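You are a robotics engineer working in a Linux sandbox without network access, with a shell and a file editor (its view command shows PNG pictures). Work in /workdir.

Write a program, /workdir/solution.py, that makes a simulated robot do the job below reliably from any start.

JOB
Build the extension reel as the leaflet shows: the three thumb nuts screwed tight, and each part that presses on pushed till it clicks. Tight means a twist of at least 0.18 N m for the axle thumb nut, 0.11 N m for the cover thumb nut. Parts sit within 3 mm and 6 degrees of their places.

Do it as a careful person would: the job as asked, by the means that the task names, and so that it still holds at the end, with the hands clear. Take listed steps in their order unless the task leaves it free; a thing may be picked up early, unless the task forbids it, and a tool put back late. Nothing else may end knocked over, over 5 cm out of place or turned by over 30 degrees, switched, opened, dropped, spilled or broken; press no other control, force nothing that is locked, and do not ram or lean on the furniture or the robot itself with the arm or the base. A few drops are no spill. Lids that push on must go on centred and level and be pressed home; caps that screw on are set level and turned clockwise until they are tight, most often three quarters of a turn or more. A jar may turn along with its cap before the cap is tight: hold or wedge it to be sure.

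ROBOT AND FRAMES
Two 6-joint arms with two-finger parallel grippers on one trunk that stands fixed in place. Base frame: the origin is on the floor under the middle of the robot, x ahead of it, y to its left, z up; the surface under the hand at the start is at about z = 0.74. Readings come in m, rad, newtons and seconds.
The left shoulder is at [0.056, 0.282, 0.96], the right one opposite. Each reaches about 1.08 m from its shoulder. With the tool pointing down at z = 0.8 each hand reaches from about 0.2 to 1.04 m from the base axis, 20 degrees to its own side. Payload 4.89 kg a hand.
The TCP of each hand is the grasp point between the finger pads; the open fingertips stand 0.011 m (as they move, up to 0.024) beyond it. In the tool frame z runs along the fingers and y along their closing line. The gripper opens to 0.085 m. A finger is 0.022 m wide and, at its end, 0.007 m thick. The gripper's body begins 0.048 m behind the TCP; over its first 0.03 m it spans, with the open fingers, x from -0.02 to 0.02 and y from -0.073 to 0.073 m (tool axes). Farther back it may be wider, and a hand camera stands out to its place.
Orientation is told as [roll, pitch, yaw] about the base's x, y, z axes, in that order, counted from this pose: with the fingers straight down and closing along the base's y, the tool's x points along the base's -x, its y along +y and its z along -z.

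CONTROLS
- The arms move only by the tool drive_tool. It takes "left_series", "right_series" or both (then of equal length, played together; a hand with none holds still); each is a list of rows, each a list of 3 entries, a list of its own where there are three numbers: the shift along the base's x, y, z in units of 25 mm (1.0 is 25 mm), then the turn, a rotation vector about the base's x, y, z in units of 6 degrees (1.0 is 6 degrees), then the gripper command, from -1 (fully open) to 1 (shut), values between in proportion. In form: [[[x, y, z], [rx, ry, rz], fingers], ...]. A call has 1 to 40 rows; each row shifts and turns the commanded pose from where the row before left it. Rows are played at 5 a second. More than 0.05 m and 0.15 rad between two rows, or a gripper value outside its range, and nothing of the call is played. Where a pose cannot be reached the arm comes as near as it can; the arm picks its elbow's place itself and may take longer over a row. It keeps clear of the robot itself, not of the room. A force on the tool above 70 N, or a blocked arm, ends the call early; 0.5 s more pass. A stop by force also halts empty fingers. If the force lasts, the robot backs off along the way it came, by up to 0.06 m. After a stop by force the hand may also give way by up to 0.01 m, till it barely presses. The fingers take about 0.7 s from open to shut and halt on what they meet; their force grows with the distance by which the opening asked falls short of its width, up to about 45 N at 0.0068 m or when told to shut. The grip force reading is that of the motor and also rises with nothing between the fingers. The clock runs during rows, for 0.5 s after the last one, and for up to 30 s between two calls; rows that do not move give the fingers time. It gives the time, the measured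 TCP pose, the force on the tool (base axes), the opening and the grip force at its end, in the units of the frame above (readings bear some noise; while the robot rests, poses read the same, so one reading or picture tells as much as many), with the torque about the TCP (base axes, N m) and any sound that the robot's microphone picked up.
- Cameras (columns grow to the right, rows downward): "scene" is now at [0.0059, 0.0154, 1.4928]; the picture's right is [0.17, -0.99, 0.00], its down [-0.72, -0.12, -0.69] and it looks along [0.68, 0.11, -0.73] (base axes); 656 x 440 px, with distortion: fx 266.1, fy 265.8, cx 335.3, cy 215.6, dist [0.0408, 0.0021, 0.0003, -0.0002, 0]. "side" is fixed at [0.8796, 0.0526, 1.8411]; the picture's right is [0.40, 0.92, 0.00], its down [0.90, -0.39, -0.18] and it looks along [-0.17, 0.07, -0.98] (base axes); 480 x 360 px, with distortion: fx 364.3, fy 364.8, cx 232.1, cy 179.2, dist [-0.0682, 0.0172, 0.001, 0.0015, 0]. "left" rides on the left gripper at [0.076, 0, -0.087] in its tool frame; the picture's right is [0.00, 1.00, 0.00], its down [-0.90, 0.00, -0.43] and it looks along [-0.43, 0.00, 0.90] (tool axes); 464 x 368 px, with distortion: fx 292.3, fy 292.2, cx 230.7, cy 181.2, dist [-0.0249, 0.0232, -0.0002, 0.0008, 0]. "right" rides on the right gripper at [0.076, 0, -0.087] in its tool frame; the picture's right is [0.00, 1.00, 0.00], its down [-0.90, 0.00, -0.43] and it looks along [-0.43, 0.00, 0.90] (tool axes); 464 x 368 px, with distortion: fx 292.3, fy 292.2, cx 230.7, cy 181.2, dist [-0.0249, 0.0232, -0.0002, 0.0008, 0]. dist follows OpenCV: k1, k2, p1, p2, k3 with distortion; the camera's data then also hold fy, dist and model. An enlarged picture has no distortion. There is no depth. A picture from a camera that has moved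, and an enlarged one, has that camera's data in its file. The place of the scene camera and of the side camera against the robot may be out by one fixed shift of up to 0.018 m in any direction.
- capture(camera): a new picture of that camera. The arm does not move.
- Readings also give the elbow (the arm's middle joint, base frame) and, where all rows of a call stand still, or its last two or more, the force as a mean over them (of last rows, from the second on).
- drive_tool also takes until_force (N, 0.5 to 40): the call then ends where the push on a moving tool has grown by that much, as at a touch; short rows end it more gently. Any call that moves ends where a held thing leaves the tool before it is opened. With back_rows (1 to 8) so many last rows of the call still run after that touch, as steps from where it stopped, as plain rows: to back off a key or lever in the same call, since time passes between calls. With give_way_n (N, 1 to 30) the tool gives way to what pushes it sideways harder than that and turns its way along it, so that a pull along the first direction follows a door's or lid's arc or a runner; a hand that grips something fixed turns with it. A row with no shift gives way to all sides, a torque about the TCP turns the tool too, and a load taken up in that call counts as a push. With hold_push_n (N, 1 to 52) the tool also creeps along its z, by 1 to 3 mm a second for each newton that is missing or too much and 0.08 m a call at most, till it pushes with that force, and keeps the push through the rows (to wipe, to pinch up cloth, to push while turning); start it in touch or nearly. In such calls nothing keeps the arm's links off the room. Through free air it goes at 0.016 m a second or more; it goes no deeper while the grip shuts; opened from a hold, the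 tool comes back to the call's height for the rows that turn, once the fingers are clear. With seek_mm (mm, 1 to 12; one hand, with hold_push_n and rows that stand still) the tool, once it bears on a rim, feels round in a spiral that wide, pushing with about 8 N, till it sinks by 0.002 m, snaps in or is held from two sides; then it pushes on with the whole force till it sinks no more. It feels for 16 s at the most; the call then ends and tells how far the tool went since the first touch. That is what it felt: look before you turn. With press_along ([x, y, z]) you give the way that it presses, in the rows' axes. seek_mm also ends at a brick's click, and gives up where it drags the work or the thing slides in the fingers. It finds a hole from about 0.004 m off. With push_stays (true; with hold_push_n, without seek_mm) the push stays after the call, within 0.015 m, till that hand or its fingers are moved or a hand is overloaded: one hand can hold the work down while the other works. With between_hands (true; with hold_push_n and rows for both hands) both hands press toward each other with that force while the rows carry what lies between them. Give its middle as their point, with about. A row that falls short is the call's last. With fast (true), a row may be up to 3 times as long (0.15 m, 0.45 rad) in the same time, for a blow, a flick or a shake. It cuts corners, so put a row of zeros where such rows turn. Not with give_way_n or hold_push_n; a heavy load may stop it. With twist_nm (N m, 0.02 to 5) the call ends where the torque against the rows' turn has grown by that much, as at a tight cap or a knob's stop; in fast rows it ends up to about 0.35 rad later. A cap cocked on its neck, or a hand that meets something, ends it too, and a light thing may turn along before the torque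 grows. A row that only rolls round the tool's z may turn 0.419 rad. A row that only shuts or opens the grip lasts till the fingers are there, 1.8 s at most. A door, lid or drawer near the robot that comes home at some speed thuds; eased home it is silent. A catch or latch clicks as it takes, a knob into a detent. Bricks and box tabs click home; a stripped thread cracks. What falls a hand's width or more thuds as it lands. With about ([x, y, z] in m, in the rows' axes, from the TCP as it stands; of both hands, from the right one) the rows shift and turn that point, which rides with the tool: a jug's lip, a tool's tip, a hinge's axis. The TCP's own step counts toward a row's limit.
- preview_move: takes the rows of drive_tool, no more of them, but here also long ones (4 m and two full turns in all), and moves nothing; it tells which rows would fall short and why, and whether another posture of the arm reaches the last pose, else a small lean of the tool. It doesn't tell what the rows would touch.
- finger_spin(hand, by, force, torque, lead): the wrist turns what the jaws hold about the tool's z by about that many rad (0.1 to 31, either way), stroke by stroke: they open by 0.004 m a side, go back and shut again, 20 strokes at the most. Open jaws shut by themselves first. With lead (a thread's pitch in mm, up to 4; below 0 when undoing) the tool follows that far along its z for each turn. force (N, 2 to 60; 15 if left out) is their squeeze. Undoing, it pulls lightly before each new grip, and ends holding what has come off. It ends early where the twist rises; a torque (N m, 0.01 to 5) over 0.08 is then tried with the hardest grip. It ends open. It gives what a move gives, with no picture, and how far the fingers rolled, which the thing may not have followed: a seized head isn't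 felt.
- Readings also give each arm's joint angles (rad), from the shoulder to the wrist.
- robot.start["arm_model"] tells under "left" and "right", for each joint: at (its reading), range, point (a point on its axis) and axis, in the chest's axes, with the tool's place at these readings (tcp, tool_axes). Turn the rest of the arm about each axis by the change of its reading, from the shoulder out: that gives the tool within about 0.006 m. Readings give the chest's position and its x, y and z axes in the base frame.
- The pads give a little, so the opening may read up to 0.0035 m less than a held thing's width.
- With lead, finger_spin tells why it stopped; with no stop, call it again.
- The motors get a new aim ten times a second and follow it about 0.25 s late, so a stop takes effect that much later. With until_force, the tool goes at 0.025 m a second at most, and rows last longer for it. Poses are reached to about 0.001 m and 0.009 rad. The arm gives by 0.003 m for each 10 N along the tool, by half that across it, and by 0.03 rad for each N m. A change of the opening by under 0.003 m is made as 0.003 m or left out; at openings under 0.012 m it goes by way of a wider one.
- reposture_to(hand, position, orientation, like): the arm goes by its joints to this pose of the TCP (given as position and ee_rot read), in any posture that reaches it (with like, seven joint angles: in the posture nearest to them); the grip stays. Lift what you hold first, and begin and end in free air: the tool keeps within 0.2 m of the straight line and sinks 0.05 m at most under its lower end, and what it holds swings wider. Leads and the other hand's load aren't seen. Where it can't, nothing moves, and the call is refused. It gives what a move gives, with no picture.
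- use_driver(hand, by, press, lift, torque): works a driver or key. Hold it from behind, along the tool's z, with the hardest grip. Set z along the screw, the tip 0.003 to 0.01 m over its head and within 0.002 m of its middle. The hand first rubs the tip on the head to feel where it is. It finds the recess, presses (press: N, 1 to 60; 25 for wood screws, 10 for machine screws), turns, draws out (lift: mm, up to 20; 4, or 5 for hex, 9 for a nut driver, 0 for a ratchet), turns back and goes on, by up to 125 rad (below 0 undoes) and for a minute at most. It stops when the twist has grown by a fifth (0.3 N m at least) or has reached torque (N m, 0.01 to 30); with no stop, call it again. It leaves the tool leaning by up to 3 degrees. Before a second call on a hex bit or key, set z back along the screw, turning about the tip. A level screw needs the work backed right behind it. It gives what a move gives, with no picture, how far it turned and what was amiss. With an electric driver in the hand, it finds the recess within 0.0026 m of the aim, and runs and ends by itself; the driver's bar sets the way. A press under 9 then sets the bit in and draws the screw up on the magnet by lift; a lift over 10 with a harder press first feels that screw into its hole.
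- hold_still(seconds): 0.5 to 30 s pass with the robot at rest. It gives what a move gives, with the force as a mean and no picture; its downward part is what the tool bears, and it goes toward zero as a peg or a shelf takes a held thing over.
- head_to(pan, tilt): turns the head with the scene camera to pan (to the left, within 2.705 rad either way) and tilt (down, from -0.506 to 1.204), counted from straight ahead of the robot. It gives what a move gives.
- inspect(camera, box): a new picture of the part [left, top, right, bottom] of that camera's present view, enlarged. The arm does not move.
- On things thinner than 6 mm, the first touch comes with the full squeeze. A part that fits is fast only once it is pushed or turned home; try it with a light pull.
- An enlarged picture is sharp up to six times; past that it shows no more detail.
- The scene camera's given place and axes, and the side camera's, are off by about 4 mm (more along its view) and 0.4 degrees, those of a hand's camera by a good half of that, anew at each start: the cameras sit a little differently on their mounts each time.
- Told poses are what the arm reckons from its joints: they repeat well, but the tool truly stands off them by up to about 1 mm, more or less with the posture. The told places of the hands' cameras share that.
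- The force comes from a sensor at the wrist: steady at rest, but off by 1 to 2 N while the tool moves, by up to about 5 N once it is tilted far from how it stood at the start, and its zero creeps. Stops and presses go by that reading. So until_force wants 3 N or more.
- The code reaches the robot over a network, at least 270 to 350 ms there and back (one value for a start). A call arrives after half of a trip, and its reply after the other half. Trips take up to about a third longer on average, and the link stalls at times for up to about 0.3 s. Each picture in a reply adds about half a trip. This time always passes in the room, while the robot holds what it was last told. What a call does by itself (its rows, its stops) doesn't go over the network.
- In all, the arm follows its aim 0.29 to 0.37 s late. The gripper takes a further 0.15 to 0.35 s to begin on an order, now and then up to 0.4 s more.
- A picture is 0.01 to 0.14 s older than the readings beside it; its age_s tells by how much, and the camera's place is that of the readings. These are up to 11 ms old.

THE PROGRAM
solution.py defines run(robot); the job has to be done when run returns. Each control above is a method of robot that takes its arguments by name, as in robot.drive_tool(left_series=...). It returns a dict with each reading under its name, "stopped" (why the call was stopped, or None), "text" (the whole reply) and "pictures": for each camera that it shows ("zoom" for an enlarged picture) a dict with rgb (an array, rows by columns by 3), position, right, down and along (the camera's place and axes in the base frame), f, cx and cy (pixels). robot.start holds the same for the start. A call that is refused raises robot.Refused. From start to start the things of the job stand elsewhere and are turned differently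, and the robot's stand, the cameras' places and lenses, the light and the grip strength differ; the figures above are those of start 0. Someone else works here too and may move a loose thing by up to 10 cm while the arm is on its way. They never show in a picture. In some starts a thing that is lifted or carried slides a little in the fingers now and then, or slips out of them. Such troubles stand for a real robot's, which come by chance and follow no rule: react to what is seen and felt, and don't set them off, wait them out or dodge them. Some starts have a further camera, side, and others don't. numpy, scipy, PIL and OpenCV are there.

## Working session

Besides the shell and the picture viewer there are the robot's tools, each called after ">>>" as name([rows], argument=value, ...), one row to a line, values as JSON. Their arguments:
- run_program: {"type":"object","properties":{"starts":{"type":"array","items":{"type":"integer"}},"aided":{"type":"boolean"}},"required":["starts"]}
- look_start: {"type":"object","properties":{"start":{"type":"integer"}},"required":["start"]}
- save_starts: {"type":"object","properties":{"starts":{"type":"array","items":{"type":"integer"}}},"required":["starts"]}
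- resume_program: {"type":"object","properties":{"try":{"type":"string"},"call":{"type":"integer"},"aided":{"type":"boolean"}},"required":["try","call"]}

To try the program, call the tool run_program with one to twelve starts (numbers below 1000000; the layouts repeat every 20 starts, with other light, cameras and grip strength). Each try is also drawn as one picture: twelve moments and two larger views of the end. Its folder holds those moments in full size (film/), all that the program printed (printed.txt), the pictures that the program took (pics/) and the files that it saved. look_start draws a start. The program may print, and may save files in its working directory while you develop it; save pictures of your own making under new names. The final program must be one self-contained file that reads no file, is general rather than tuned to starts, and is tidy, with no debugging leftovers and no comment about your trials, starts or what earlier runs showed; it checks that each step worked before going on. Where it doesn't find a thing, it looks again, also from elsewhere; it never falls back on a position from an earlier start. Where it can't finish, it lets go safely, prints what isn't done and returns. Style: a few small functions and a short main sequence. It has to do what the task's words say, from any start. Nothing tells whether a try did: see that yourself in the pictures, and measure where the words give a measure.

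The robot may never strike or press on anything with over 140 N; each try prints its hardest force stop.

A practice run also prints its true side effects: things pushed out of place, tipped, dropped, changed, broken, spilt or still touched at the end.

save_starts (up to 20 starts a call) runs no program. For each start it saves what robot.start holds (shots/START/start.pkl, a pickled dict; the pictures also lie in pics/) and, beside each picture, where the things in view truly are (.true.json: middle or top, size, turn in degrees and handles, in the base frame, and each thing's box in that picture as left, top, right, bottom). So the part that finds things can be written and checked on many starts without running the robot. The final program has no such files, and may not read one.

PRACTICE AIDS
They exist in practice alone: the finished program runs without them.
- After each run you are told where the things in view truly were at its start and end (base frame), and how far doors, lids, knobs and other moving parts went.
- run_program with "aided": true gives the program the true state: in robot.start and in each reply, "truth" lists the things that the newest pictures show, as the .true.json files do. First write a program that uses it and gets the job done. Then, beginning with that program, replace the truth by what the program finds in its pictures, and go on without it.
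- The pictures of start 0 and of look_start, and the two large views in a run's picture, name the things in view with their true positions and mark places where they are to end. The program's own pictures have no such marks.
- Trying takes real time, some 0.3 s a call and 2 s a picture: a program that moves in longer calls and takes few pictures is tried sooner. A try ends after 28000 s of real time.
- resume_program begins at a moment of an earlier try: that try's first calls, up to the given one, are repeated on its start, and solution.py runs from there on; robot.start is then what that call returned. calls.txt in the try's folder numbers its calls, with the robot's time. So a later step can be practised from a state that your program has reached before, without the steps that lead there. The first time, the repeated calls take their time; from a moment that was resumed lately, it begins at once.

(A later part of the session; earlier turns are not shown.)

>>> run_program(starts=[120,121,123,124,126,130,132,136,137,138,139,135])

```text
start 120: the program ran to its end; ended at 2240 s after 767 calls; force stops 0; side effects: none; picture: runs/031_start120/film.png
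truly, at the start (base frame, m): bearing bush middle [0.818, 0.508, 0.753], turned -143.0 degrees; reel drum middle [0.689, 0.299, 0.781], turned 162.0 degrees; axle washer middle [0.733, 0.437, 0.761], turned -90.0 degrees; drum cover middle [0.738, -0.145, 0.763], turned -90.0 degrees; axle thumb nut middle [0.539, 0.185, 0.753], turned -112.0 degrees; lead guide middle [0.671, 0.491, 0.754], turned -147.0 degrees; cover thumb nut middle [0.549, -0.011, 0.764], turned 142.0 degrees; cover thumb nut middle [0.813, -0.335, 0.752], turned 70.0 degrees; thermal cutout middle [0.882, -0.27, 0.748], turned 113.0 degrees; reset button middle [0.577, -0.136, 0.758], turned -145.0 degrees; socket module middle [0.569, 0.517, 0.754], turned -29.0 degrees; crank grip middle [0.726, -0.344, 0.75], turned -36.0 degrees; carrying handle middle [0.614, -0.256, 0.762], turned 76.0 degrees; reel shell middle [0.703, 0.08, 0.778], turned -90.0 degrees; reel parts board middle [0.698, 0.08, 0.755], turned -90.0 degrees; reel leaflet middle [0.97, 0.092, 0.873], turned -92.0 degrees
truly, at the end (base frame, m): bearing bush middle [0.694, 0.077, 0.774], turned 80.0 degrees; reel drum middle [0.695, 0.077, 0.793], turned 83.0 degrees; axle washer middle [0.694, 0.078, 0.789], turned -131.0 degrees; drum cover middle [0.695, 0.078, 0.817], turned -97.0 degrees; axle thumb nut middle [0.694, 0.078, 0.797], turned -159.0 degrees; lead guide middle [0.59, 0.092, 0.779], turned -98.0 degrees; cover thumb nut middle [0.75, 0.07, 0.823], turned 129.0 degrees; cover thumb nut middle [0.639, 0.084, 0.823], turned -156.0 degrees; thermal cutout middle [0.703, 0.143, 0.826], turned -97.0 degrees; reset button middle [0.703, 0.143, 0.84], turned -101.0 degrees; socket module middle [0.695, 0.078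, 0.825], turned -97.0 degrees; crank grip middle [0.686, 0.008, 0.827], turned -98.0 degrees; carrying handle middle [0.817, 0.06, 0.779], turned 82.0 degrees
The axle thumb nut took a twist of 0.35 N m.
The carrying handle clicked home.
The lead guide clicked home.
The cover thumb nut 1 took a twist of 0.19 N m.
The cover thumb nut 2 took a twist of 0.23 N m.
The thermal cutout clicked home.
The reset button clicked home.
The crank grip clicked home.
The socket module clicked home.
The reel is built.

start 121: the program ran to its end; ended at 2347 s after 819 calls; force stops 0; side effects: none; picture: runs/031_start121/film.png
truly, at the start (base frame, m): bearing bush middle [0.909, 0.326, 0.761], turned 79.0 degrees; reel drum middle [0.793, 0.2, 0.781], turned -90.0 degrees; axle washer middle [0.783, 0.337, 0.761], turned -90.0 degrees; drum cover middle [0.788, -0.245, 0.763], turned -90.0 degrees; axle thumb nut middle [0.644, 0.143, 0.759], turned -34.0 degrees; lead guide middle [0.62, 0.419, 0.746], turned -163.0 degrees; cover thumb nut middle [0.656, -0.182, 0.764], turned -70.0 degrees; cover thumb nut middle [0.722, -0.433, 0.752], turned -28.0 degrees; thermal cutout middle [0.664, -0.445, 0.748], turned -109.0 degrees; reset button middle [0.685, -0.379, 0.758], turned -61.0 degrees; socket module middle [0.616, 0.332, 0.766], turned 50.0 degrees; crank grip middle [0.576, -0.431, 0.75], turned -129.0 degrees; carrying handle middle [0.862, -0.474, 0.756], turned -89.0 degrees; reel shell middle [0.753, -0.02, 0.778], turned -90.0 degrees; reel parts board middle [0.748, -0.02, 0.755], turned -90.0 degrees; reel leaflet middle [1.024, -0.013, 0.873], turned -89.0 degrees
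truly, at the end (base frame, m): bearing bush middle [0.744, -0.022, 0.774], turned 50.0 degrees; reel drum middle [0.745, -0.022, 0.793], turned -99.0 degrees; axle washer middle [0.744, -0.021, 0.789], turned -128.0 degrees; drum cover middle [0.745, -0.023, 0.817], turned -99.0 degrees; axle thumb nut middle [0.744, -0.021, 0.797], turned -87.0 degrees; lead guide middle [0.641, -0.005, 0.779], turned -99.0 degrees; cover thumb nut middle [0.8, -0.031, 0.823], turned -65.0 degrees; cover thumb nut middle [0.69, -0.013, 0.823], turned 8.0 degrees; thermal cutout middle [0.755, 0.042, 0.826], turned -99.0 degrees; reset button middle [0.755, 0.043, 0.84], turned -74.0 degrees; socket module middle [0.745, -0.023, 0.825], turned -99.0 degrees; crank grip middle [0.734, -0.092, 0.827], turned 0.0 degrees; carrying handle middle [0.867, -0.041, 0.779], turned -99.0 degrees
The axle thumb nut took a twist of 0.32 N m.
The carrying handle clicked home.
The lead guide clicked home.
The cover thumb nut 1 took a twist of 0.23 N m.
The cover thumb nut 2 took a twist of 0.21 N m.
Trying again, as the right arm was stopped in row 4 (right hand): the held thing left the tool; the commanded pose is now the measured one.
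The thermal cutout clicked home.
The reset button clicked home.
The crank grip clicked home.
The socket module clicked home.
The reel is built.

start 123: the program ran to its end; ended at 2152 s after 723 calls; force stops 0; side effects: none; picture: runs/031_start123/film.png
truly, at the start (base frame, m): bearing bush middle [0.518, 0.18, 0.765], turned -30.0 degrees; reel drum middle [0.693, 0.1, 0.781], turned -90.0 degrees; axle washer middle [0.683, 0.237, 0.761], turned -90.0 degrees; drum cover middle [0.688, -0.345, 0.763], turned -90.0 degrees; axle thumb nut middle [0.543, 0.305, 0.747], turned 53.0 degrees; lead guide middle [0.508, 0.259, 0.758], turned -109.0 degrees; cover thumb nut middle [0.5, -0.473, 0.764], turned -11.0 degrees; cover thumb nut middle [0.528, -0.265, 0.764], turned -100.0 degrees; thermal cutout middle [0.61, -0.499, 0.76], turned -128.0 degrees; reset button middle [0.856, -0.53, 0.746], turned -128.0 degrees; socket module middle [0.542, 0.073, 0.766], turned -71.0 degrees; crank grip middle [0.695, -0.468, 0.763], turned 24.0 degrees; carrying handle middle [0.52, -0.532, 0.753], turned -5.0 degrees; reel shell middle [0.653, -0.12, 0.778], turned -90.0 degrees; reel parts board middle [0.648, -0.12, 0.755], turned -90.0 degrees; reel leaflet middle [0.926, -0.108, 0.873], turned -90.0 degrees
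truly, at the end (base frame, m): bearing bush middle [0.643, -0.118, 0.774], turned -55.0 degrees; reel drum middle [0.644, -0.118, 0.793], turned -88.0 degrees; axle washer middle [0.643, -0.118, 0.789], turned -117.0 degrees; drum cover middle [0.643, -0.117, 0.817], turned -88.0 degrees; axle thumb nut middle [0.643, -0.118, 0.797], turned -54.0 degrees; lead guide middle [0.538, -0.122, 0.779], turned -88.0 degrees; cover thumb nut middle [0.7, -0.116, 0.823], turned 39.0 degrees; cover thumb nut middle [0.588, -0.12, 0.823], turned -85.0 degrees; thermal cutout middle [0.641, -0.052, 0.826], turned -88.0 degrees; reset button middle [0.641, -0.052, 0.84], turned -82.0 degrees; socket module middle [0.643, -0.117, 0.825], turned -88.0 degrees; crank grip middle [0.646, -0.187, 0.827], turned -33.0 degrees; carrying handle middle [0.767, -0.112, 0.779], turned 92.0 degrees; reel shell middle [0.653, -0.117, 0.778], turned -88.0 degrees; reel parts board middle [0.648, -0.12, 0.755], turned -90.0 degrees
The axle thumb nut took a twist of 0.34 N m.
The carrying handle clicked home.
The lead guide clicked home.
The cover thumb nut 1 took a twist of 0.23 N m.
The cover thumb nut 2 took a twist of 0.22 N m.
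The thermal cutout clicked home.
The reset button clicked home.
The crank grip clicked home.
The socket module clicked home.
The reel is built.

start 124: the program ran to its end; ended at 2553 s after 898 calls; force stops 0; side effects: none; picture: runs/031_start124/film.png
truly, at the start (base frame, m): bearing bush middle [0.889, 0.462, 0.753], turned 82.0 degrees; reel drum middle [0.639, 0.27, 0.781], turned 160.0 degrees; axle washer middle [0.783, 0.387, 0.761], turned -90.0 degrees; drum cover middle [0.802, -0.176, 0.763], turned 94.0 degrees; axle thumb nut middle [0.697, 0.446, 0.747], turned -125.0 degrees; lead guide middle [0.916, 0.281, 0.746], turned -14.0 degrees; cover thumb nut middle [0.754, -0.421, 0.752], turned -63.0 degrees; cover thumb nut middle [0.943, -0.25, 0.752], turned 94.0 degrees; thermal cutout middle [0.947, -0.317, 0.748], turned 42.0 degrees; reset button middle [0.627, -0.087, 0.758], turned -46.0 degrees; socket module middle [0.624, 0.428, 0.766], turned -7.0 degrees; crank grip middle [0.677, -0.343, 0.763], turned 25.0 degrees; carrying handle middle [0.623, -0.187, 0.762], turned -177.0 degrees; reel shell middle [0.753, 0.03, 0.778], turned -90.0 degrees
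truly, at the end (base frame, m): bearing bush middle [0.743, 0.023, 0.774], turned 31.0 degrees; reel drum middle [0.744, 0.023, 0.793], turned 104.0 degrees; axle washer middle [0.742, 0.023, 0.789], turned -112.0 degrees; drum cover middle [0.743, 0.023, 0.817], turned -76.0 degrees; axle thumb nut middle [0.742, 0.022, 0.797], turned 125.0 degrees; lead guide middle [0.64, 0.001, 0.779], turned -78.0 degrees; cover thumb nut middle [0.689, 0.009, 0.823], turned -19.0 degrees; cover thumb nut middle [0.798, 0.036, 0.823], turned 131.0 degrees; thermal cutout middle [0.728, 0.088, 0.826], turned 104.0 degrees; reset button middle [0.728, 0.088, 0.84], turned -33.0 degrees; socket module middle [0.743, 0.023, 0.825], turned -77.0 degrees; crank grip middle [0.76, -0.045, 0.827], turned 110.0 degrees; carrying handle middle [0.863, 0.048, 0.779], turned -78.0 degrees
The axle thumb nut took a twist of 0.46 N m.
The carrying handle clicked home.
The lead guide clicked home.
The cover thumb nut 1 took a twist of 0.20 N m.
Trying again, as the cover thumb nut 2 did not come up with the hand.
The cover thumb nut 2 took a twist of 0.26 N m.
The thermal cutout clicked home.
The reset button clicked home.
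Trying again, as the right arm was stopped in row 11 (right hand): the held thing left the tool; the commanded pose is now the measured one.
The crank grip clicked home.
Trying again, as the left arm was stopped in row 13 (left hand): the held thing left the tool; the commanded pose is now the measured one.
The socket module clicked home.
The reel is built.

start 126: the program ran to its end; ended at 2196 s after 727 calls; force stops 0; side effects: none; picture: runs/031_start126/film.png
truly, at the start (base frame, m): bearing bush middle [0.669, 0.186, 0.765], turned 130.0 degrees; reel drum middle [0.843, 0.25, 0.781], turned -90.0 degrees; axle washer middle [0.833, 0.387, 0.761], turned -90.0 degrees; drum cover middle [0.838, -0.195, 0.763], turned -90.0 degrees; axle thumb nut middle [0.739, 0.449, 0.747], turned -36.0 degrees; lead guide middle [0.848, 0.443, 0.753], turned 36.0 degrees; cover thumb nut middle [0.651, -0.294, 0.764], turned -139.0 degrees; cover thumb nut middle [0.993, -0.239, 0.752], turned -106.0 degrees; thermal cutout middle [0.802, -0.401, 0.748], turned 95.0 degrees; reset button middle [0.701, -0.415, 0.746], turned 117.0 degrees; socket module middle [0.67, 0.46, 0.76], turned 68.0 degrees; crank grip middle [0.734, -0.317, 0.763], turned 47.0 degrees; carrying handle middle [0.688, -0.29, 0.772], turned -90.0 degrees; reel shell middle [0.803, 0.03, 0.778], turned -90.0 degrees; reel parts board middle [0.798, 0.03, 0.755], turned -90.0 degrees
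truly, at the end (base frame, m): bearing bush middle [0.798, 0.032, 0.774], turned 124.0 degrees; reel drum middle [0.799, 0.032, 0.793], turned -89.0 degrees; axle washer middle [0.798, 0.033, 0.789], turned -105.0 degrees; drum cover middle [0.8, 0.032, 0.817], turned -89.0 degrees; axle thumb nut middle [0.798, 0.033, 0.797], turned -138.0 degrees; lead guide middle [0.693, 0.031, 0.779], turned -89.0 degrees; cover thumb nut middle [0.743, 0.031, 0.823], turned -94.0 degrees; cover thumb nut middle [0.855, 0.033, 0.823], turned -63.0 degrees; thermal cutout middle [0.798, 0.098, 0.826], turned -88.0 degrees; reset button middle [0.798, 0.098, 0.84], turned 136.0 degrees; socket module middle [0.8, 0.032, 0.825], turned -89.0 degrees; crank grip middle [0.801, -0.038, 0.827], turned 97.0 degrees; carrying handle middle [0.922, 0.034, 0.779], turned -89.0 degrees
The axle thumb nut took a twist of 0.31 N m.
The carrying handle clicked home.
The lead guide clicked home.
The cover thumb nut 1 took a twist of 0.19 N m.
The cover thumb nut 2 took a twist of 0.25 N m.
The thermal cutout clicked home.
The reset button clicked home.
The crank grip clicked home.
The socket module clicked home.
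The reel is built.

start 130: the program ran to its end; ended at 2409 s after 812 calls; force stops 0; side effects: none; picture: runs/031_start130/film.png
truly, at the start (base frame, m): bearing bush middle [0.663, 0.462, 0.753], turned 157.0 degrees; reel drum middle [0.843, 0.25, 0.781], turned -90.0 degrees; axle washer middle [0.833, 0.387, 0.761], turned -90.0 degrees; drum cover middle [0.838, -0.195, 0.763], turned -90.0 degrees; axle thumb nut middle [0.959, 0.429, 0.753], turned 92.0 degrees; lead guide middle [0.883, 0.423, 0.758], turned 72.0 degrees; cover thumb nut middle [0.662, -0.107, 0.764], turned -18.0 degrees; cover thumb nut middle [0.863, -0.413, 0.75], turned -12.0 degrees; thermal cutout middle [0.993, -0.261, 0.748], turned 80.0 degrees; reset button middle [0.667, -0.182, 0.758], turned 170.0 degrees; socket module middle [0.671, 0.319, 0.766], turned -15.0 degrees; crank grip middle [0.946, -0.401, 0.75], turned -124.0 degrees; carrying handle middle [0.684, -0.382, 0.76], turned 125.0 degrees; reel shell middle [0.803, 0.03, 0.778], turned -90.0 degrees; reel parts board middle [0.798, 0.03, 0.755], turned -90.0 degrees
truly, at the end (base frame, m): bearing bush middle [0.793, 0.027, 0.774], turned 115.0 degrees; reel drum middle [0.794, 0.027, 0.793], turned -98.0 degrees; axle washer middle [0.793, 0.027, 0.789], turned -127.0 degrees; drum cover middle [0.794, 0.028, 0.817], turned -98.0 degrees; axle thumb nut middle [0.793, 0.028, 0.797], turned 78.0 degrees; lead guide middle [0.689, 0.04, 0.779], turned -97.0 degrees; cover thumb nut middle [0.738, 0.035, 0.823], turned 9.0 degrees; cover thumb nut middle [0.849, 0.019, 0.823], turned 86.0 degrees; thermal cutout middle [0.802, 0.093, 0.826], turned -98.0 degrees; reset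 button middle [0.802, 0.093, 0.84], turned -169.0 degrees; socket module middle [0.794, 0.028, 0.826], turned -98.0 degrees; crank grip middle [0.784, -0.042, 0.827], turned -87.0 degrees; carrying handle middle [0.916, 0.013, 0.779], turned -97.0 degrees
The axle thumb nut took a twist of 0.32 N m.
The carrying handle clicked home.
The lead guide clicked home.
The cover thumb nut 1 took a twist of 0.21 N m.
The cover thumb nut 2 took a twist of 0.21 N m.
The thermal cutout clicked home.
The reset button clicked home.
The crank grip clicked home.
The socket module clicked home.
The reel is built.

start 132: the program ran to its end; ended at 2426 s after 856 calls; force stops 0; side effects: none; picture: runs/031_start132/film.png
truly, at the start (base frame, m): bearing bush middle [0.922, 0.317, 0.753], turned -42.0 degrees; reel drum middle [0.793, 0.2, 0.781], turned -90.0 degrees; axle washer middle [0.783, 0.337, 0.761], turned -90.0 degrees; drum cover middle [0.788, -0.245, 0.763], turned -90.0 degrees; axle thumb nut middle [0.641, 0.338, 0.759], turned 89.0 degrees; lead guide middle [0.634, 0.272, 0.758], turned -166.0 degrees; cover thumb nut middle [0.663, -0.188, 0.764], turned -73.0 degrees; cover thumb nut middle [0.684, -0.412, 0.764], turned -55.0 degrees; thermal cutout middle [0.66, -0.459, 0.748], turned 167.0 degrees; reset button middle [0.853, -0.379, 0.758], turned 28.0 degrees; socket module middle [0.687, 0.416, 0.754], turned 52.0 degrees; crank grip middle [0.935, -0.358, 0.75], turned 43.0 degrees; carrying handle middle [0.85, -0.454, 0.75], turned -168.0 degrees; reel shell middle [0.753, -0.02, 0.778], turned -90.0 degrees; reel parts board middle [0.748, -0.02, 0.755], turned -90.0 degrees
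truly, at the end (base frame, m): bearing bush middle [0.744, -0.027, 0.774], turned -58.0 degrees; reel drum middle [0.744, -0.028, 0.793], turned -86.0 degrees; axle washer middle [0.744, -0.028, 0.789], turned -103.0 degrees; drum cover middle [0.744, -0.027, 0.817], turned -86.0 degrees; axle thumb nut middle [0.744, -0.027, 0.797], turned 135.0 degrees; lead guide middle [0.639, -0.035, 0.779], turned -85.0 degrees; cover thumb nut middle [0.688, -0.031, 0.823], turned -54.0 degrees; cover thumb nut middle [0.8, -0.024, 0.823], turned -22.0 degrees; thermal cutout middle [0.739, 0.039, 0.826], turned -86.0 degrees; reset button middle [0.739, 0.039, 0.84], turned 78.0 degrees; socket module middle [0.744, -0.027, 0.825], turned -86.0 degrees; crank grip middle [0.749, -0.097, 0.827], turned 80.0 degrees; carrying handle middle [0.867, -0.018, 0.779], turned 94.0 degrees
Trying again, as the bearing bush did not come up with the hand.
Trying again, as the reel drum did not come up with the hand.
Trying again, as the fingers missed the axle thumb nut.
Trying again, as the axle thumb nut is not where it was.
The axle thumb nut took a twist of 0.34 N m.
The carrying handle clicked home.
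The lead guide clicked home.
Trying again, as the drum cover does not go into its place.
The cover thumb nut 1 took a twist of 0.21 N m.
The cover thumb nut 2 took a twist of 0.19 N m.
The thermal cutout clicked home.
The reset button clicked home.
The crank grip clicked home.
The socket module clicked home.
The reel is built.

start 136: the program ran to its end; ended at 2420 s after 816 calls; force stops 0; side effects: none; picture: runs/031_start136/film.png
truly, at the start (base frame, m): bearing bush middle [0.77, 0.442, 0.761], turned -157.0 degrees; reel drum middle [0.693, 0.25, 0.781], turned -90.0 degrees; axle washer middle [0.683, 0.387, 0.761], turned -90.0 degrees; drum cover middle [0.688, -0.195, 0.763], turned -90.0 degrees; axle thumb nut middle [0.491, 0.338, 0.755], turned -119.0 degrees; lead guide middle [0.614, 0.41, 0.758], turned 39.0 degrees; cover thumb nut middle [0.538, -0.12, 0.764], turned -90.0 degrees; cover thumb nut middle [0.555, -0.204, 0.764], turned -103.0 degrees; thermal cutout middle [0.506, -0.135, 0.76], turned -97.0 degrees; reset button middle [0.853, -0.248, 0.746], turned -29.0 degrees; socket module middle [0.536, 0.172, 0.766], turned 79.0 degrees; crank grip middle [0.797, -0.411, 0.75], turned -32.0 degrees; carrying handle middle [0.503, -0.28, 0.762], turned 95.0 degrees; reel shell middle [0.653, 0.03, 0.778], turned -90.0 degrees; reel parts board middle [0.648, 0.03, 0.755], turned -90.0 degrees; reel leaflet middle [0.928, 0.105, 0.873], turned -86.0 degrees
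truly, at the end (base frame, m): bearing bush middle [0.642, 0.022, 0.774], turned -165.0 degrees; reel drum middle [0.643, 0.022, 0.793], turned -80.0 degrees; axle washer middle [0.642, 0.023, 0.789], turned -113.0 degrees; drum cover middle [0.642, 0.023, 0.817], turned -80.0 degrees; axle thumb nut middle [0.642, 0.023, 0.797], turned 168.0 degrees; lead guide middle [0.539, 0.007, 0.779], turned -81.0 degrees; cover thumb nut middle [0.698, 0.032, 0.823], turned -78.0 degrees; cover thumb nut middle [0.588, 0.012, 0.823], turned -70.0 degrees; thermal cutout middle [0.631, 0.088, 0.826], turned -80.0 degrees; reset button middle [0.631, 0.088, 0.84], turned -19.0 degrees; socket module middle [0.643, 0.023, 0.825], turned -80.0 degrees; crank grip middle [0.654, -0.046, 0.827], turned -145.0 degrees; carrying handle middle [0.765, 0.041, 0.779], turned 99.0 degrees
The axle thumb nut took a twist of 0.42 N m.
The carrying handle clicked home.
The lead guide clicked home.
The cover thumb nut 1 took a twist of 0.23 N m.
The cover thumb nut 2 took a twist of 0.20 N m.
The thermal cutout clicked home.
The reset button clicked home.
The crank grip clicked home.
The socket module clicked home.
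The reel is built.

start 137: the program ran to its end; ended at 2350 s after 782 calls; force stops 0; side effects: none; picture: runs/031_start137/film.png
truly, at the start (base frame, m): bearing bush middle [0.915, 0.439, 0.753], turned -53.0 degrees; reel drum middle [0.644, 0.246, 0.781], turned 5.0 degrees; axle washer middle [0.783, 0.387, 0.761], turned -90.0 degrees; drum cover middle [0.788, -0.195, 0.763], turned -90.0 degrees; axle thumb nut middle [0.842, 0.191, 0.759], turned -33.0 degrees; lead guide middle [0.879, 0.369, 0.758], turned 103.0 degrees; cover thumb nut middle [0.913, -0.215, 0.752], turned 19.0 degrees; cover thumb nut middle [0.936, -0.287, 0.75], turned -79.0 degrees; thermal cutout middle [0.771, -0.427, 0.748], turned 106.0 degrees; reset button middle [0.948, -0.312, 0.746], turned 63.0 degrees; socket module middle [0.629, 0.452, 0.761], turned -132.0 degrees; crank grip middle [0.715, -0.352, 0.762], turned 156.0 degrees; carrying handle middle [0.839, -0.425, 0.756], turned -118.0 degrees; reel shell middle [0.753, 0.03, 0.778], turned -90.0 degrees; reel parts board middle [0.748, 0.03, 0.755], turned -90.0 degrees
truly, at the end (base frame, m): bearing bush middle [0.742, 0.032, 0.774], turned -50.0 degrees; reel drum middle [0.742, 0.032, 0.793], turned 87.0 degrees; axle washer middle [0.742, 0.032, 0.789], turned -128.0 degrees; drum cover middle [0.742, 0.032, 0.817], turned -93.0 degrees; axle thumb nut middle [0.742, 0.032, 0.797], turned -53.0 degrees; lead guide middle [0.638, 0.041, 0.779], turned -96.0 degrees; cover thumb nut middle [0.798, 0.029, 0.823], turned 47.0 degrees; cover thumb nut middle [0.686, 0.035, 0.823], turned -156.0 degrees; thermal cutout middle [0.746, 0.098, 0.826], turned -93.0 degrees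; reset button middle [0.746, 0.098, 0.84], turned 104.0 degrees; socket module middle [0.743, 0.032, 0.825], turned -93.0 degrees; crank grip middle [0.738, -0.038, 0.827], turned -167.0 degrees; carrying handle middle [0.865, 0.021, 0.779], turned 85.0 degrees
The axle thumb nut took a twist of 0.32 N m.
The carrying handle clicked home.
The lead guide clicked home.
The cover thumb nut 1 took a twist of 0.30 N m.
The cover thumb nut 2 took a twist of 0.20 N m.
The thermal cutout clicked home.
The reset button clicked home.
The crank grip clicked home.
The socket module clicked home.
The reel is built.

start 138: the program ran to its end; ended at 2135 s after 724 calls; force stops 0; side effects: none; picture: runs/031_start138/film.png
truly, at the start (base frame, m): bearing bush middle [0.796, 0.253, 0.765], turned 31.0 degrees; reel drum middle [0.693, 0.1, 0.781], turned -90.0 degrees; axle washer middle [0.683, 0.237, 0.761], turned -90.0 degrees; drum cover middle [0.688, -0.345, 0.763], turned -90.0 degrees; axle thumb nut middle [0.513, 0.084, 0.759], turned 76.0 degrees; lead guide middle [0.486, -0.031, 0.754], turned -88.0 degrees; cover thumb nut middle [0.502, -0.264, 0.764], turned -180.0 degrees; cover thumb nut middle [0.564, -0.353, 0.764], turned 65.0 degrees; thermal cutout middle [0.777, -0.493, 0.76], turned -45.0 degrees; reset button middle [0.855, -0.531, 0.746], turned 100.0 degrees; socket module middle [0.583, 0.309, 0.76], turned 112.0 degrees; crank grip middle [0.558, -0.559, 0.75], turned -85.0 degrees; carrying handle middle [0.754, -0.56, 0.75], turned 162.0 degrees; reel shell middle [0.653, -0.12, 0.778], turned -90.0 degrees; reel parts board middle [0.648, -0.12, 0.755], turned -90.0 degrees
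truly, at the end (base frame, m): bearing bush middle [0.641, -0.119, 0.774], turned 17.0 degrees; reel drum middle [0.642, -0.119, 0.793], turned -93.0 degrees; axle washer middle [0.641, -0.118, 0.789], turned -125.0 degrees; drum cover middle [0.643, -0.119, 0.817], turned -93.0 degrees; axle thumb nut middle [0.641, -0.119, 0.797], turned 47.0 degrees; lead guide middle [0.537, -0.109, 0.779], turned -96.0 degrees; cover thumb nut middle [0.586, -0.116, 0.823], turned -159.0 degrees; cover thumb nut middle [0.698, -0.122, 0.823], turned 96.0 degrees; thermal cutout middle [0.646, -0.053, 0.826], turned -93.0 degrees; reset button middle [0.646, -0.053, 0.84], turned 156.0 degrees; socket module middle [0.643, -0.119, 0.825], turned -93.0 degrees; crank grip middle [0.639, -0.189, 0.827], turned -17.0 degrees; carrying handle middle [0.765, -0.13, 0.779], turned 85.0 degrees; reel shell middle [0.651, -0.12, 0.778], turned -95.0 degrees; reel parts board middle [0.648, -0.12, 0.755], turned -90.0 degrees
The axle thumb nut took a twist of 0.39 N m.
The carrying handle clicked home.
The lead guide clicked home.
Trying again, as the drum cover is not where it was.
Trying again, as the drum cover is not where it was.
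The cover thumb nut 1 took a twist of 0.22 N m.
The cover thumb nut 2 took a twist of 0.19 N m.
The thermal cutout clicked home.
The reset button clicked home.
The crank grip clicked home.
The socket module clicked home.
The reel is built.

start 139: the program ran to its end; ended at 2171 s after 727 calls; force stops 0; side effects: none; picture: runs/031_start139/film.png
truly, at the start (base frame, m): bearing bush middle [0.63, 0.411, 0.753], turned -83.0 degrees; reel drum middle [0.743, 0.2, 0.781], turned -90.0 degrees; axle washer middle [0.733, 0.337, 0.761], turned -90.0 degrees; drum cover middle [0.71, -0.248, 0.763], turned 180.0 degrees; axle thumb nut middle [0.57, 0.329, 0.759], turned 88.0 degrees; lead guide middle [0.875, 0.418, 0.746], turned 145.0 degrees; cover thumb nut middle [0.872, -0.343, 0.752], turned -16.0 degrees; cover thumb nut middle [0.583, -0.178, 0.764], turned 95.0 degrees; thermal cutout middle [0.85, -0.447, 0.748], turned 114.0 degrees; reset button middle [0.7, -0.461, 0.746], turned -179.0 degrees; socket module middle [0.603, 0.161, 0.766], turned -59.0 degrees; crank grip middle [0.527, -0.323, 0.75], turned -171.0 degrees; carrying handle middle [0.585, -0.392, 0.762], turned -3.0 degrees; reel shell middle [0.703, -0.02, 0.778], turned -90.0 degrees; reel parts board middle [0.698, -0.02, 0.755], turned -90.0 degrees
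truly, at the end (base frame, m): bearing bush middle [0.693, -0.029, 0.774], turned -157.0 degrees; reel drum middle [0.694, -0.029, 0.793], turned -88.0 degrees; axle washer middle [0.693, -0.029, 0.789], turned -132.0 degrees; drum cover middle [0.695, -0.029, 0.817], turned -88.0 degrees; axle thumb nut middle [0.693, -0.029, 0.797], turned 33.0 degrees; lead guide middle [0.588, -0.029, 0.779], turned -90.0 degrees; cover thumb nut middle [0.75, -0.027, 0.823], turned 6.0 degrees; cover thumb nut middle [0.638, -0.031, 0.823], turned 103.0 degrees; thermal cutout middle [0.692, 0.037, 0.826], turned 92.0 degrees; reset button middle [0.692, 0.037, 0.84], turned -128.0 degrees; socket module middle [0.695, -0.029, 0.825], turned -88.0 degrees; crank grip middle [0.697, -0.099, 0.827], turned -138.0 degrees; carrying handle middle [0.817, -0.028, 0.779], turned 90.0 degrees
The axle thumb nut took a twist of 0.38 N m.
The carrying handle clicked home.
The lead guide clicked home.
The cover thumb nut 1 took a twist of 0.22 N m.
The cover thumb nut 2 took a twist of 0.29 N m.
The thermal cutout clicked home.
The reset button clicked home.
Trying again, as the right arm was stopped in row 2 (right hand): the held thing left the tool; the commanded pose is now the measured one.
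The crank grip clicked home.
The socket module clicked home.
The reel is built.

start 135: the program ran to its end; ended at 2254 s after 779 calls; force stops 0; side effects: none; picture: runs/031_start135/film.png
truly, at the start (base frame, m): bearing bush middle [0.701, 0.41, 0.753], turned -97.0 degrees; reel drum middle [0.843, 0.2, 0.781], turned -90.0 degrees; axle washer middle [0.833, 0.337, 0.761], turned -90.0 degrees; drum cover middle [0.838, -0.245, 0.763], turned -90.0 degrees; axle thumb nut middle [0.847, 0.396, 0.747], turned 63.0 degrees; lead guide middle [0.903, 0.389, 0.754], turned 178.0 degrees; cover thumb nut middle [0.958, -0.286, 0.752], turned 81.0 degrees; cover thumb nut middle [0.884, -0.441, 0.752], turned 89.0 degrees; thermal cutout middle [0.801, -0.458, 0.748], turned 15.0 degrees; reset button middle [0.748, -0.461, 0.747], turned 178.0 degrees; socket module middle [0.66, 0.164, 0.766], turned 39.0 degrees; crank grip middle [0.976, -0.375, 0.75], turned 0.0 degrees; carrying handle middle [0.67, -0.271, 0.762], turned -19.0 degrees; reel shell middle [0.803, -0.02, 0.778], turned -90.0 degrees; reel parts board middle [0.798, -0.02, 0.755], turned -90.0 degrees
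truly, at the end (base frame, m): bearing bush middle [0.792, -0.023, 0.774], turned -157.0 degrees; reel drum middle [0.792, -0.024, 0.793], turned -82.0 degrees; axle washer middle [0.792, -0.023, 0.789], turned -117.0 degrees; drum cover middle [0.793, -0.023, 0.817], turned -82.0 degrees; axle thumb nut middle [0.791, -0.023, 0.797], turned -73.0 degrees; lead guide middle [0.687, -0.034, 0.779], turned -84.0 degrees; cover thumb nut middle [0.736, -0.032, 0.823], turned 106.0 degrees; cover thumb nut middle [0.847, -0.016, 0.823], turned -168.0 degrees; thermal cutout middle [0.783, 0.042, 0.826], turned -83.0 degrees; reset button middle [0.783, 0.042, 0.84], turned 143.0 degrees; socket module middle [0.793, -0.023, 0.825], turned -82.0 degrees; crank grip middle [0.802, -0.093, 0.827], turned -145.0 degrees; carrying handle middle [0.915, -0.009, 0.779], turned -84.0 degrees
The axle thumb nut took a twist of 0.37 N m.
The carrying handle clicked home.
The lead guide clicked home.
The cover thumb nut 1 took a twist of 0.19 N m.
The cover thumb nut 2 took a twist of 0.20 N m.
Trying again, as the thermal cutout is not where it was.
The thermal cutout clicked home.
The reset button clicked home.
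The crank grip clicked home.
The socket module clicked home.
The reel is built.
```

```bash
cd /workdir; md5sum solution.py /tmp/final_v1.py; wc -l solution.py; ls runs | tail -15; ls runs/031_start124
```

```text
45c49de0bd1f8fd1d18b93fcc5faf4ae  solution.py
45c49de0bd1f8fd1d18b93fcc5faf4ae  /tmp/final_v1.py
1883 solution.py
029_start115
029_start116
030_start68
031_start120
031_start121
031_start123
031_start124
031_start126
031_start130
031_start132
031_start135
031_start136
031_start137
031_start138
031_start139
calls.txt
film
film.png
pics
printed.txt
solution.py
```

```bash
cd /workdir; for d in runs/031_start*; do echo "== $d"; cat $d/printed.txt | tail -20; done
```

```text
== runs/031_start120
The axle thumb nut took a twist of 0.35 N m.
The carrying handle clicked home.
The lead guide clicked home.
The cover thumb nut 1 took a twist of 0.19 N m.
The cover thumb nut 2 took a twist of 0.23 N m.
The thermal cutout clicked home.
The reset button clicked home.
The crank grip clicked home.
The socket module clicked home.
The reel is built.
== runs/031_start121
The axle thumb nut took a twist of 0.32 N m.
The carrying handle clicked home.
The lead guide clicked home.
The cover thumb nut 1 took a twist of 0.23 N m.
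The cover thumb nut 2 took a twist of 0.21 N m.
Trying again, as the right arm was stopped in row 4 (right hand): the held thing left the tool; the commanded pose is now the measured one.
The thermal cutout clicked home.
The reset button clicked home.
The crank grip clicked home.
The socket module clicked home.
The reel is built.
== runs/031_start123
The axle thumb nut took a twist of 0.34 N m.
The carrying handle clicked home.
The lead guide clicked home.
The cover thumb nut 1 took a twist of 0.23 N m.
The cover thumb nut 2 took a twist of 0.22 N m.
The thermal cutout clicked home.
The reset button clicked home.
The crank grip clicked home.
The socket module clicked home.
The reel is built.
== runs/031_start124
The axle thumb nut took a twist of 0.46 N m.
The carrying handle clicked home.
The lead guide clicked home.
The cover thumb nut 1 took a twist of 0.20 N m.
Trying again, as the cover thumb nut 2 did not come up with the hand.
The cover thumb nut 2 took a twist of 0.26 N m.
The thermal cutout clicked home.
The reset button clicked home.
Trying again, as the right arm was stopped in row 11 (right hand): the held thing left the tool; the commanded pose is now the measured one.
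The crank grip clicked home.
Trying again, as the left arm was stopped in row 13 (left hand): the held thing left the tool; the commanded pose is now the measured one.
The socket module clicked home.
The reel is built.
== runs/031_start126
The axle thumb nut took a twist of 0.31 N m.
The carrying handle clicked home.
The lead guide clicked home.
The cover thumb nut 1 took a twist of 0.19 N m.
The cover thumb nut 2 took a twist of 0.25 N m.
The thermal cutout clicked home.
The reset button clicked home.
The crank grip clicked home.
The socket module clicked home.
The reel is built.
== runs/031_start130
The axle thumb nut took a twist of 0.32 N m.
The carrying handle clicked home.
The lead guide clicked home.
The cover thumb nut 1 took a twist of 0.21 N m.
The cover thumb nut 2 took a twist of 0.21 N m.
The thermal cutout clicked home.
The reset button clicked home.
The crank grip clicked home.
The socket module clicked home.
The reel is built.
== runs/031_start132
Trying again, as the bearing bush did not come up with the hand.
Trying again, as the reel drum did not come up with the hand.
Trying again, as the fingers missed the axle thumb nut.
Trying again, as the axle thumb nut is not where it was.
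The axle thumb nut took a twist of 0.34 N m.
The carrying handle clicked home.
The lead guide clicked home.
Trying again, as the drum cover does not go into its place.
The cover thumb nut 1 took a twist of 0.21 N m.
The cover thumb nut 2 took a twist of 0.19 N m.
The thermal cutout clicked home.
The reset button clicked home.
The crank grip clicked home.
The socket module clicked home.
The reel is built.
== runs/031_start135
The axle thumb nut took a twist of 0.37 N m.
The carrying handle clicked home.
The lead guide clicked home.
The cover thumb nut 1 took a twist of 0.19 N m.
The cover thumb nut 2 took a twist of 0.20 N m.
Trying again, as the thermal cutout is not where it was.
The thermal cutout clicked home.
The reset button clicked home.
The crank grip clicked home.
The socket module clicked home.
The reel is built.
== runs/031_start136
The axle thumb nut took a twist of 0.42 N m.
The carrying handle clicked home.
The lead guide clicked home.
The cover thumb nut 1 took a twist of 0.23 N m.
The cover thumb nut 2 took a twist of 0.20 N m.
The thermal cutout clicked home.
The reset button clicked home.
The crank grip clicked home.
The socket module clicked home.
The reel is built.
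== runs/031_start137
The axle thumb nut took a twist of 0.32 N m.
The carrying handle clicked home.
The lead guide clicked home.
The cover thumb nut 1 took a twist of 0.30 N m.
The cover thumb nut 2 took a twist of 0.20 N m.
The thermal cutout clicked home.
The reset button clicked home.
The crank grip clicked home.
The socket module clicked home.
The reel is built.
== runs/031_start138
The axle thumb nut took a twist of 0.39 N m.
The carrying handle clicked home.
The lead guide clicked home.
Trying again, as the drum cover is not where it was.
Trying again, as the drum cover is not where it was.
The cover thumb nut 1 took a twist of 0.22 N m.
The cover thumb nut 2 took a twist of 0.19 N m.
The thermal cutout clicked home.
The reset button clicked home.
The crank grip clicked home.
The socket module clicked home.
The reel is built.
== runs/031_start139
The axle thumb nut took a twist of 0.38 N m.
The carrying handle clicked home.
The lead guide clicked home.
The cover thumb nut 1 took a twist of 0.22 N m.
The cover thumb nut 2 took a twist of 0.29 N m.
The thermal cutout clicked home.
The reset button clicked home.
Trying again, as the right arm was stopped in row 2 (right hand): the held thing left the tool; the commanded pose is now the measured one.
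The crank grip clicked home.
The socket module clicked home.
The reel is built.
```

View /workdir/runs/031_start124/film.png

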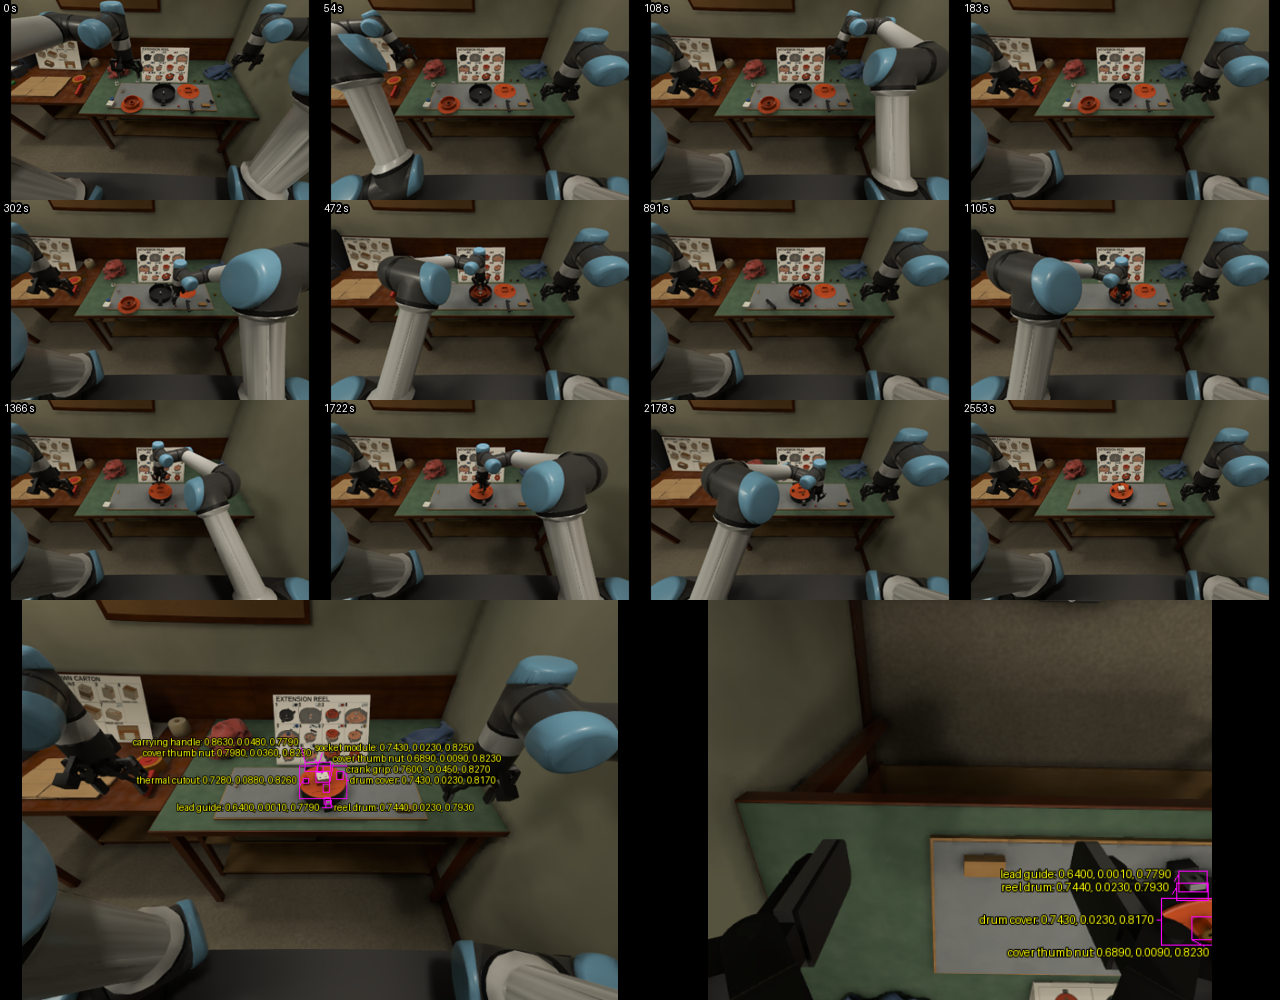

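View /workdir/runs/031_start132/film.png

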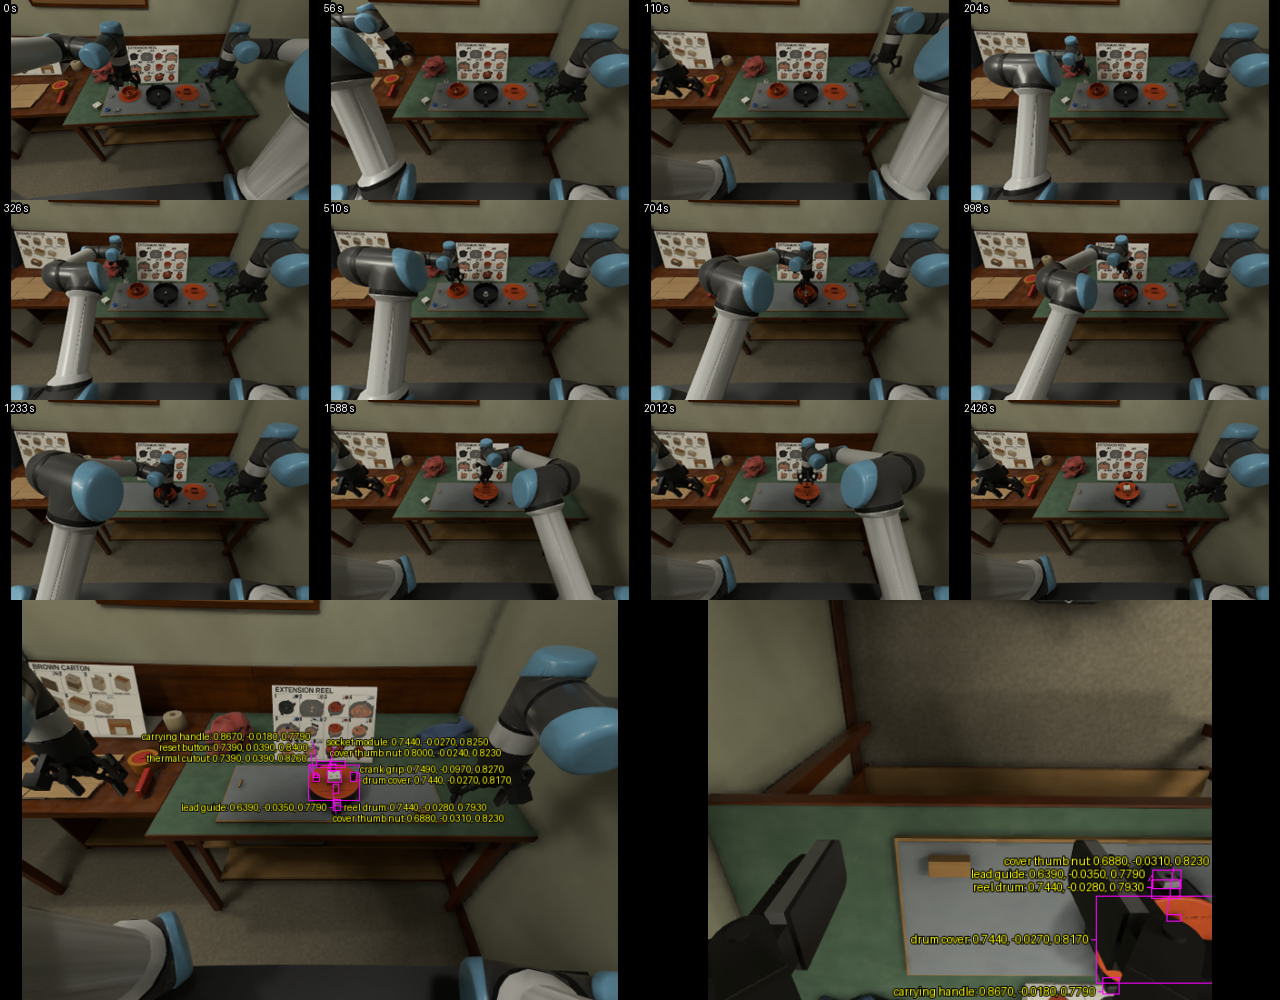

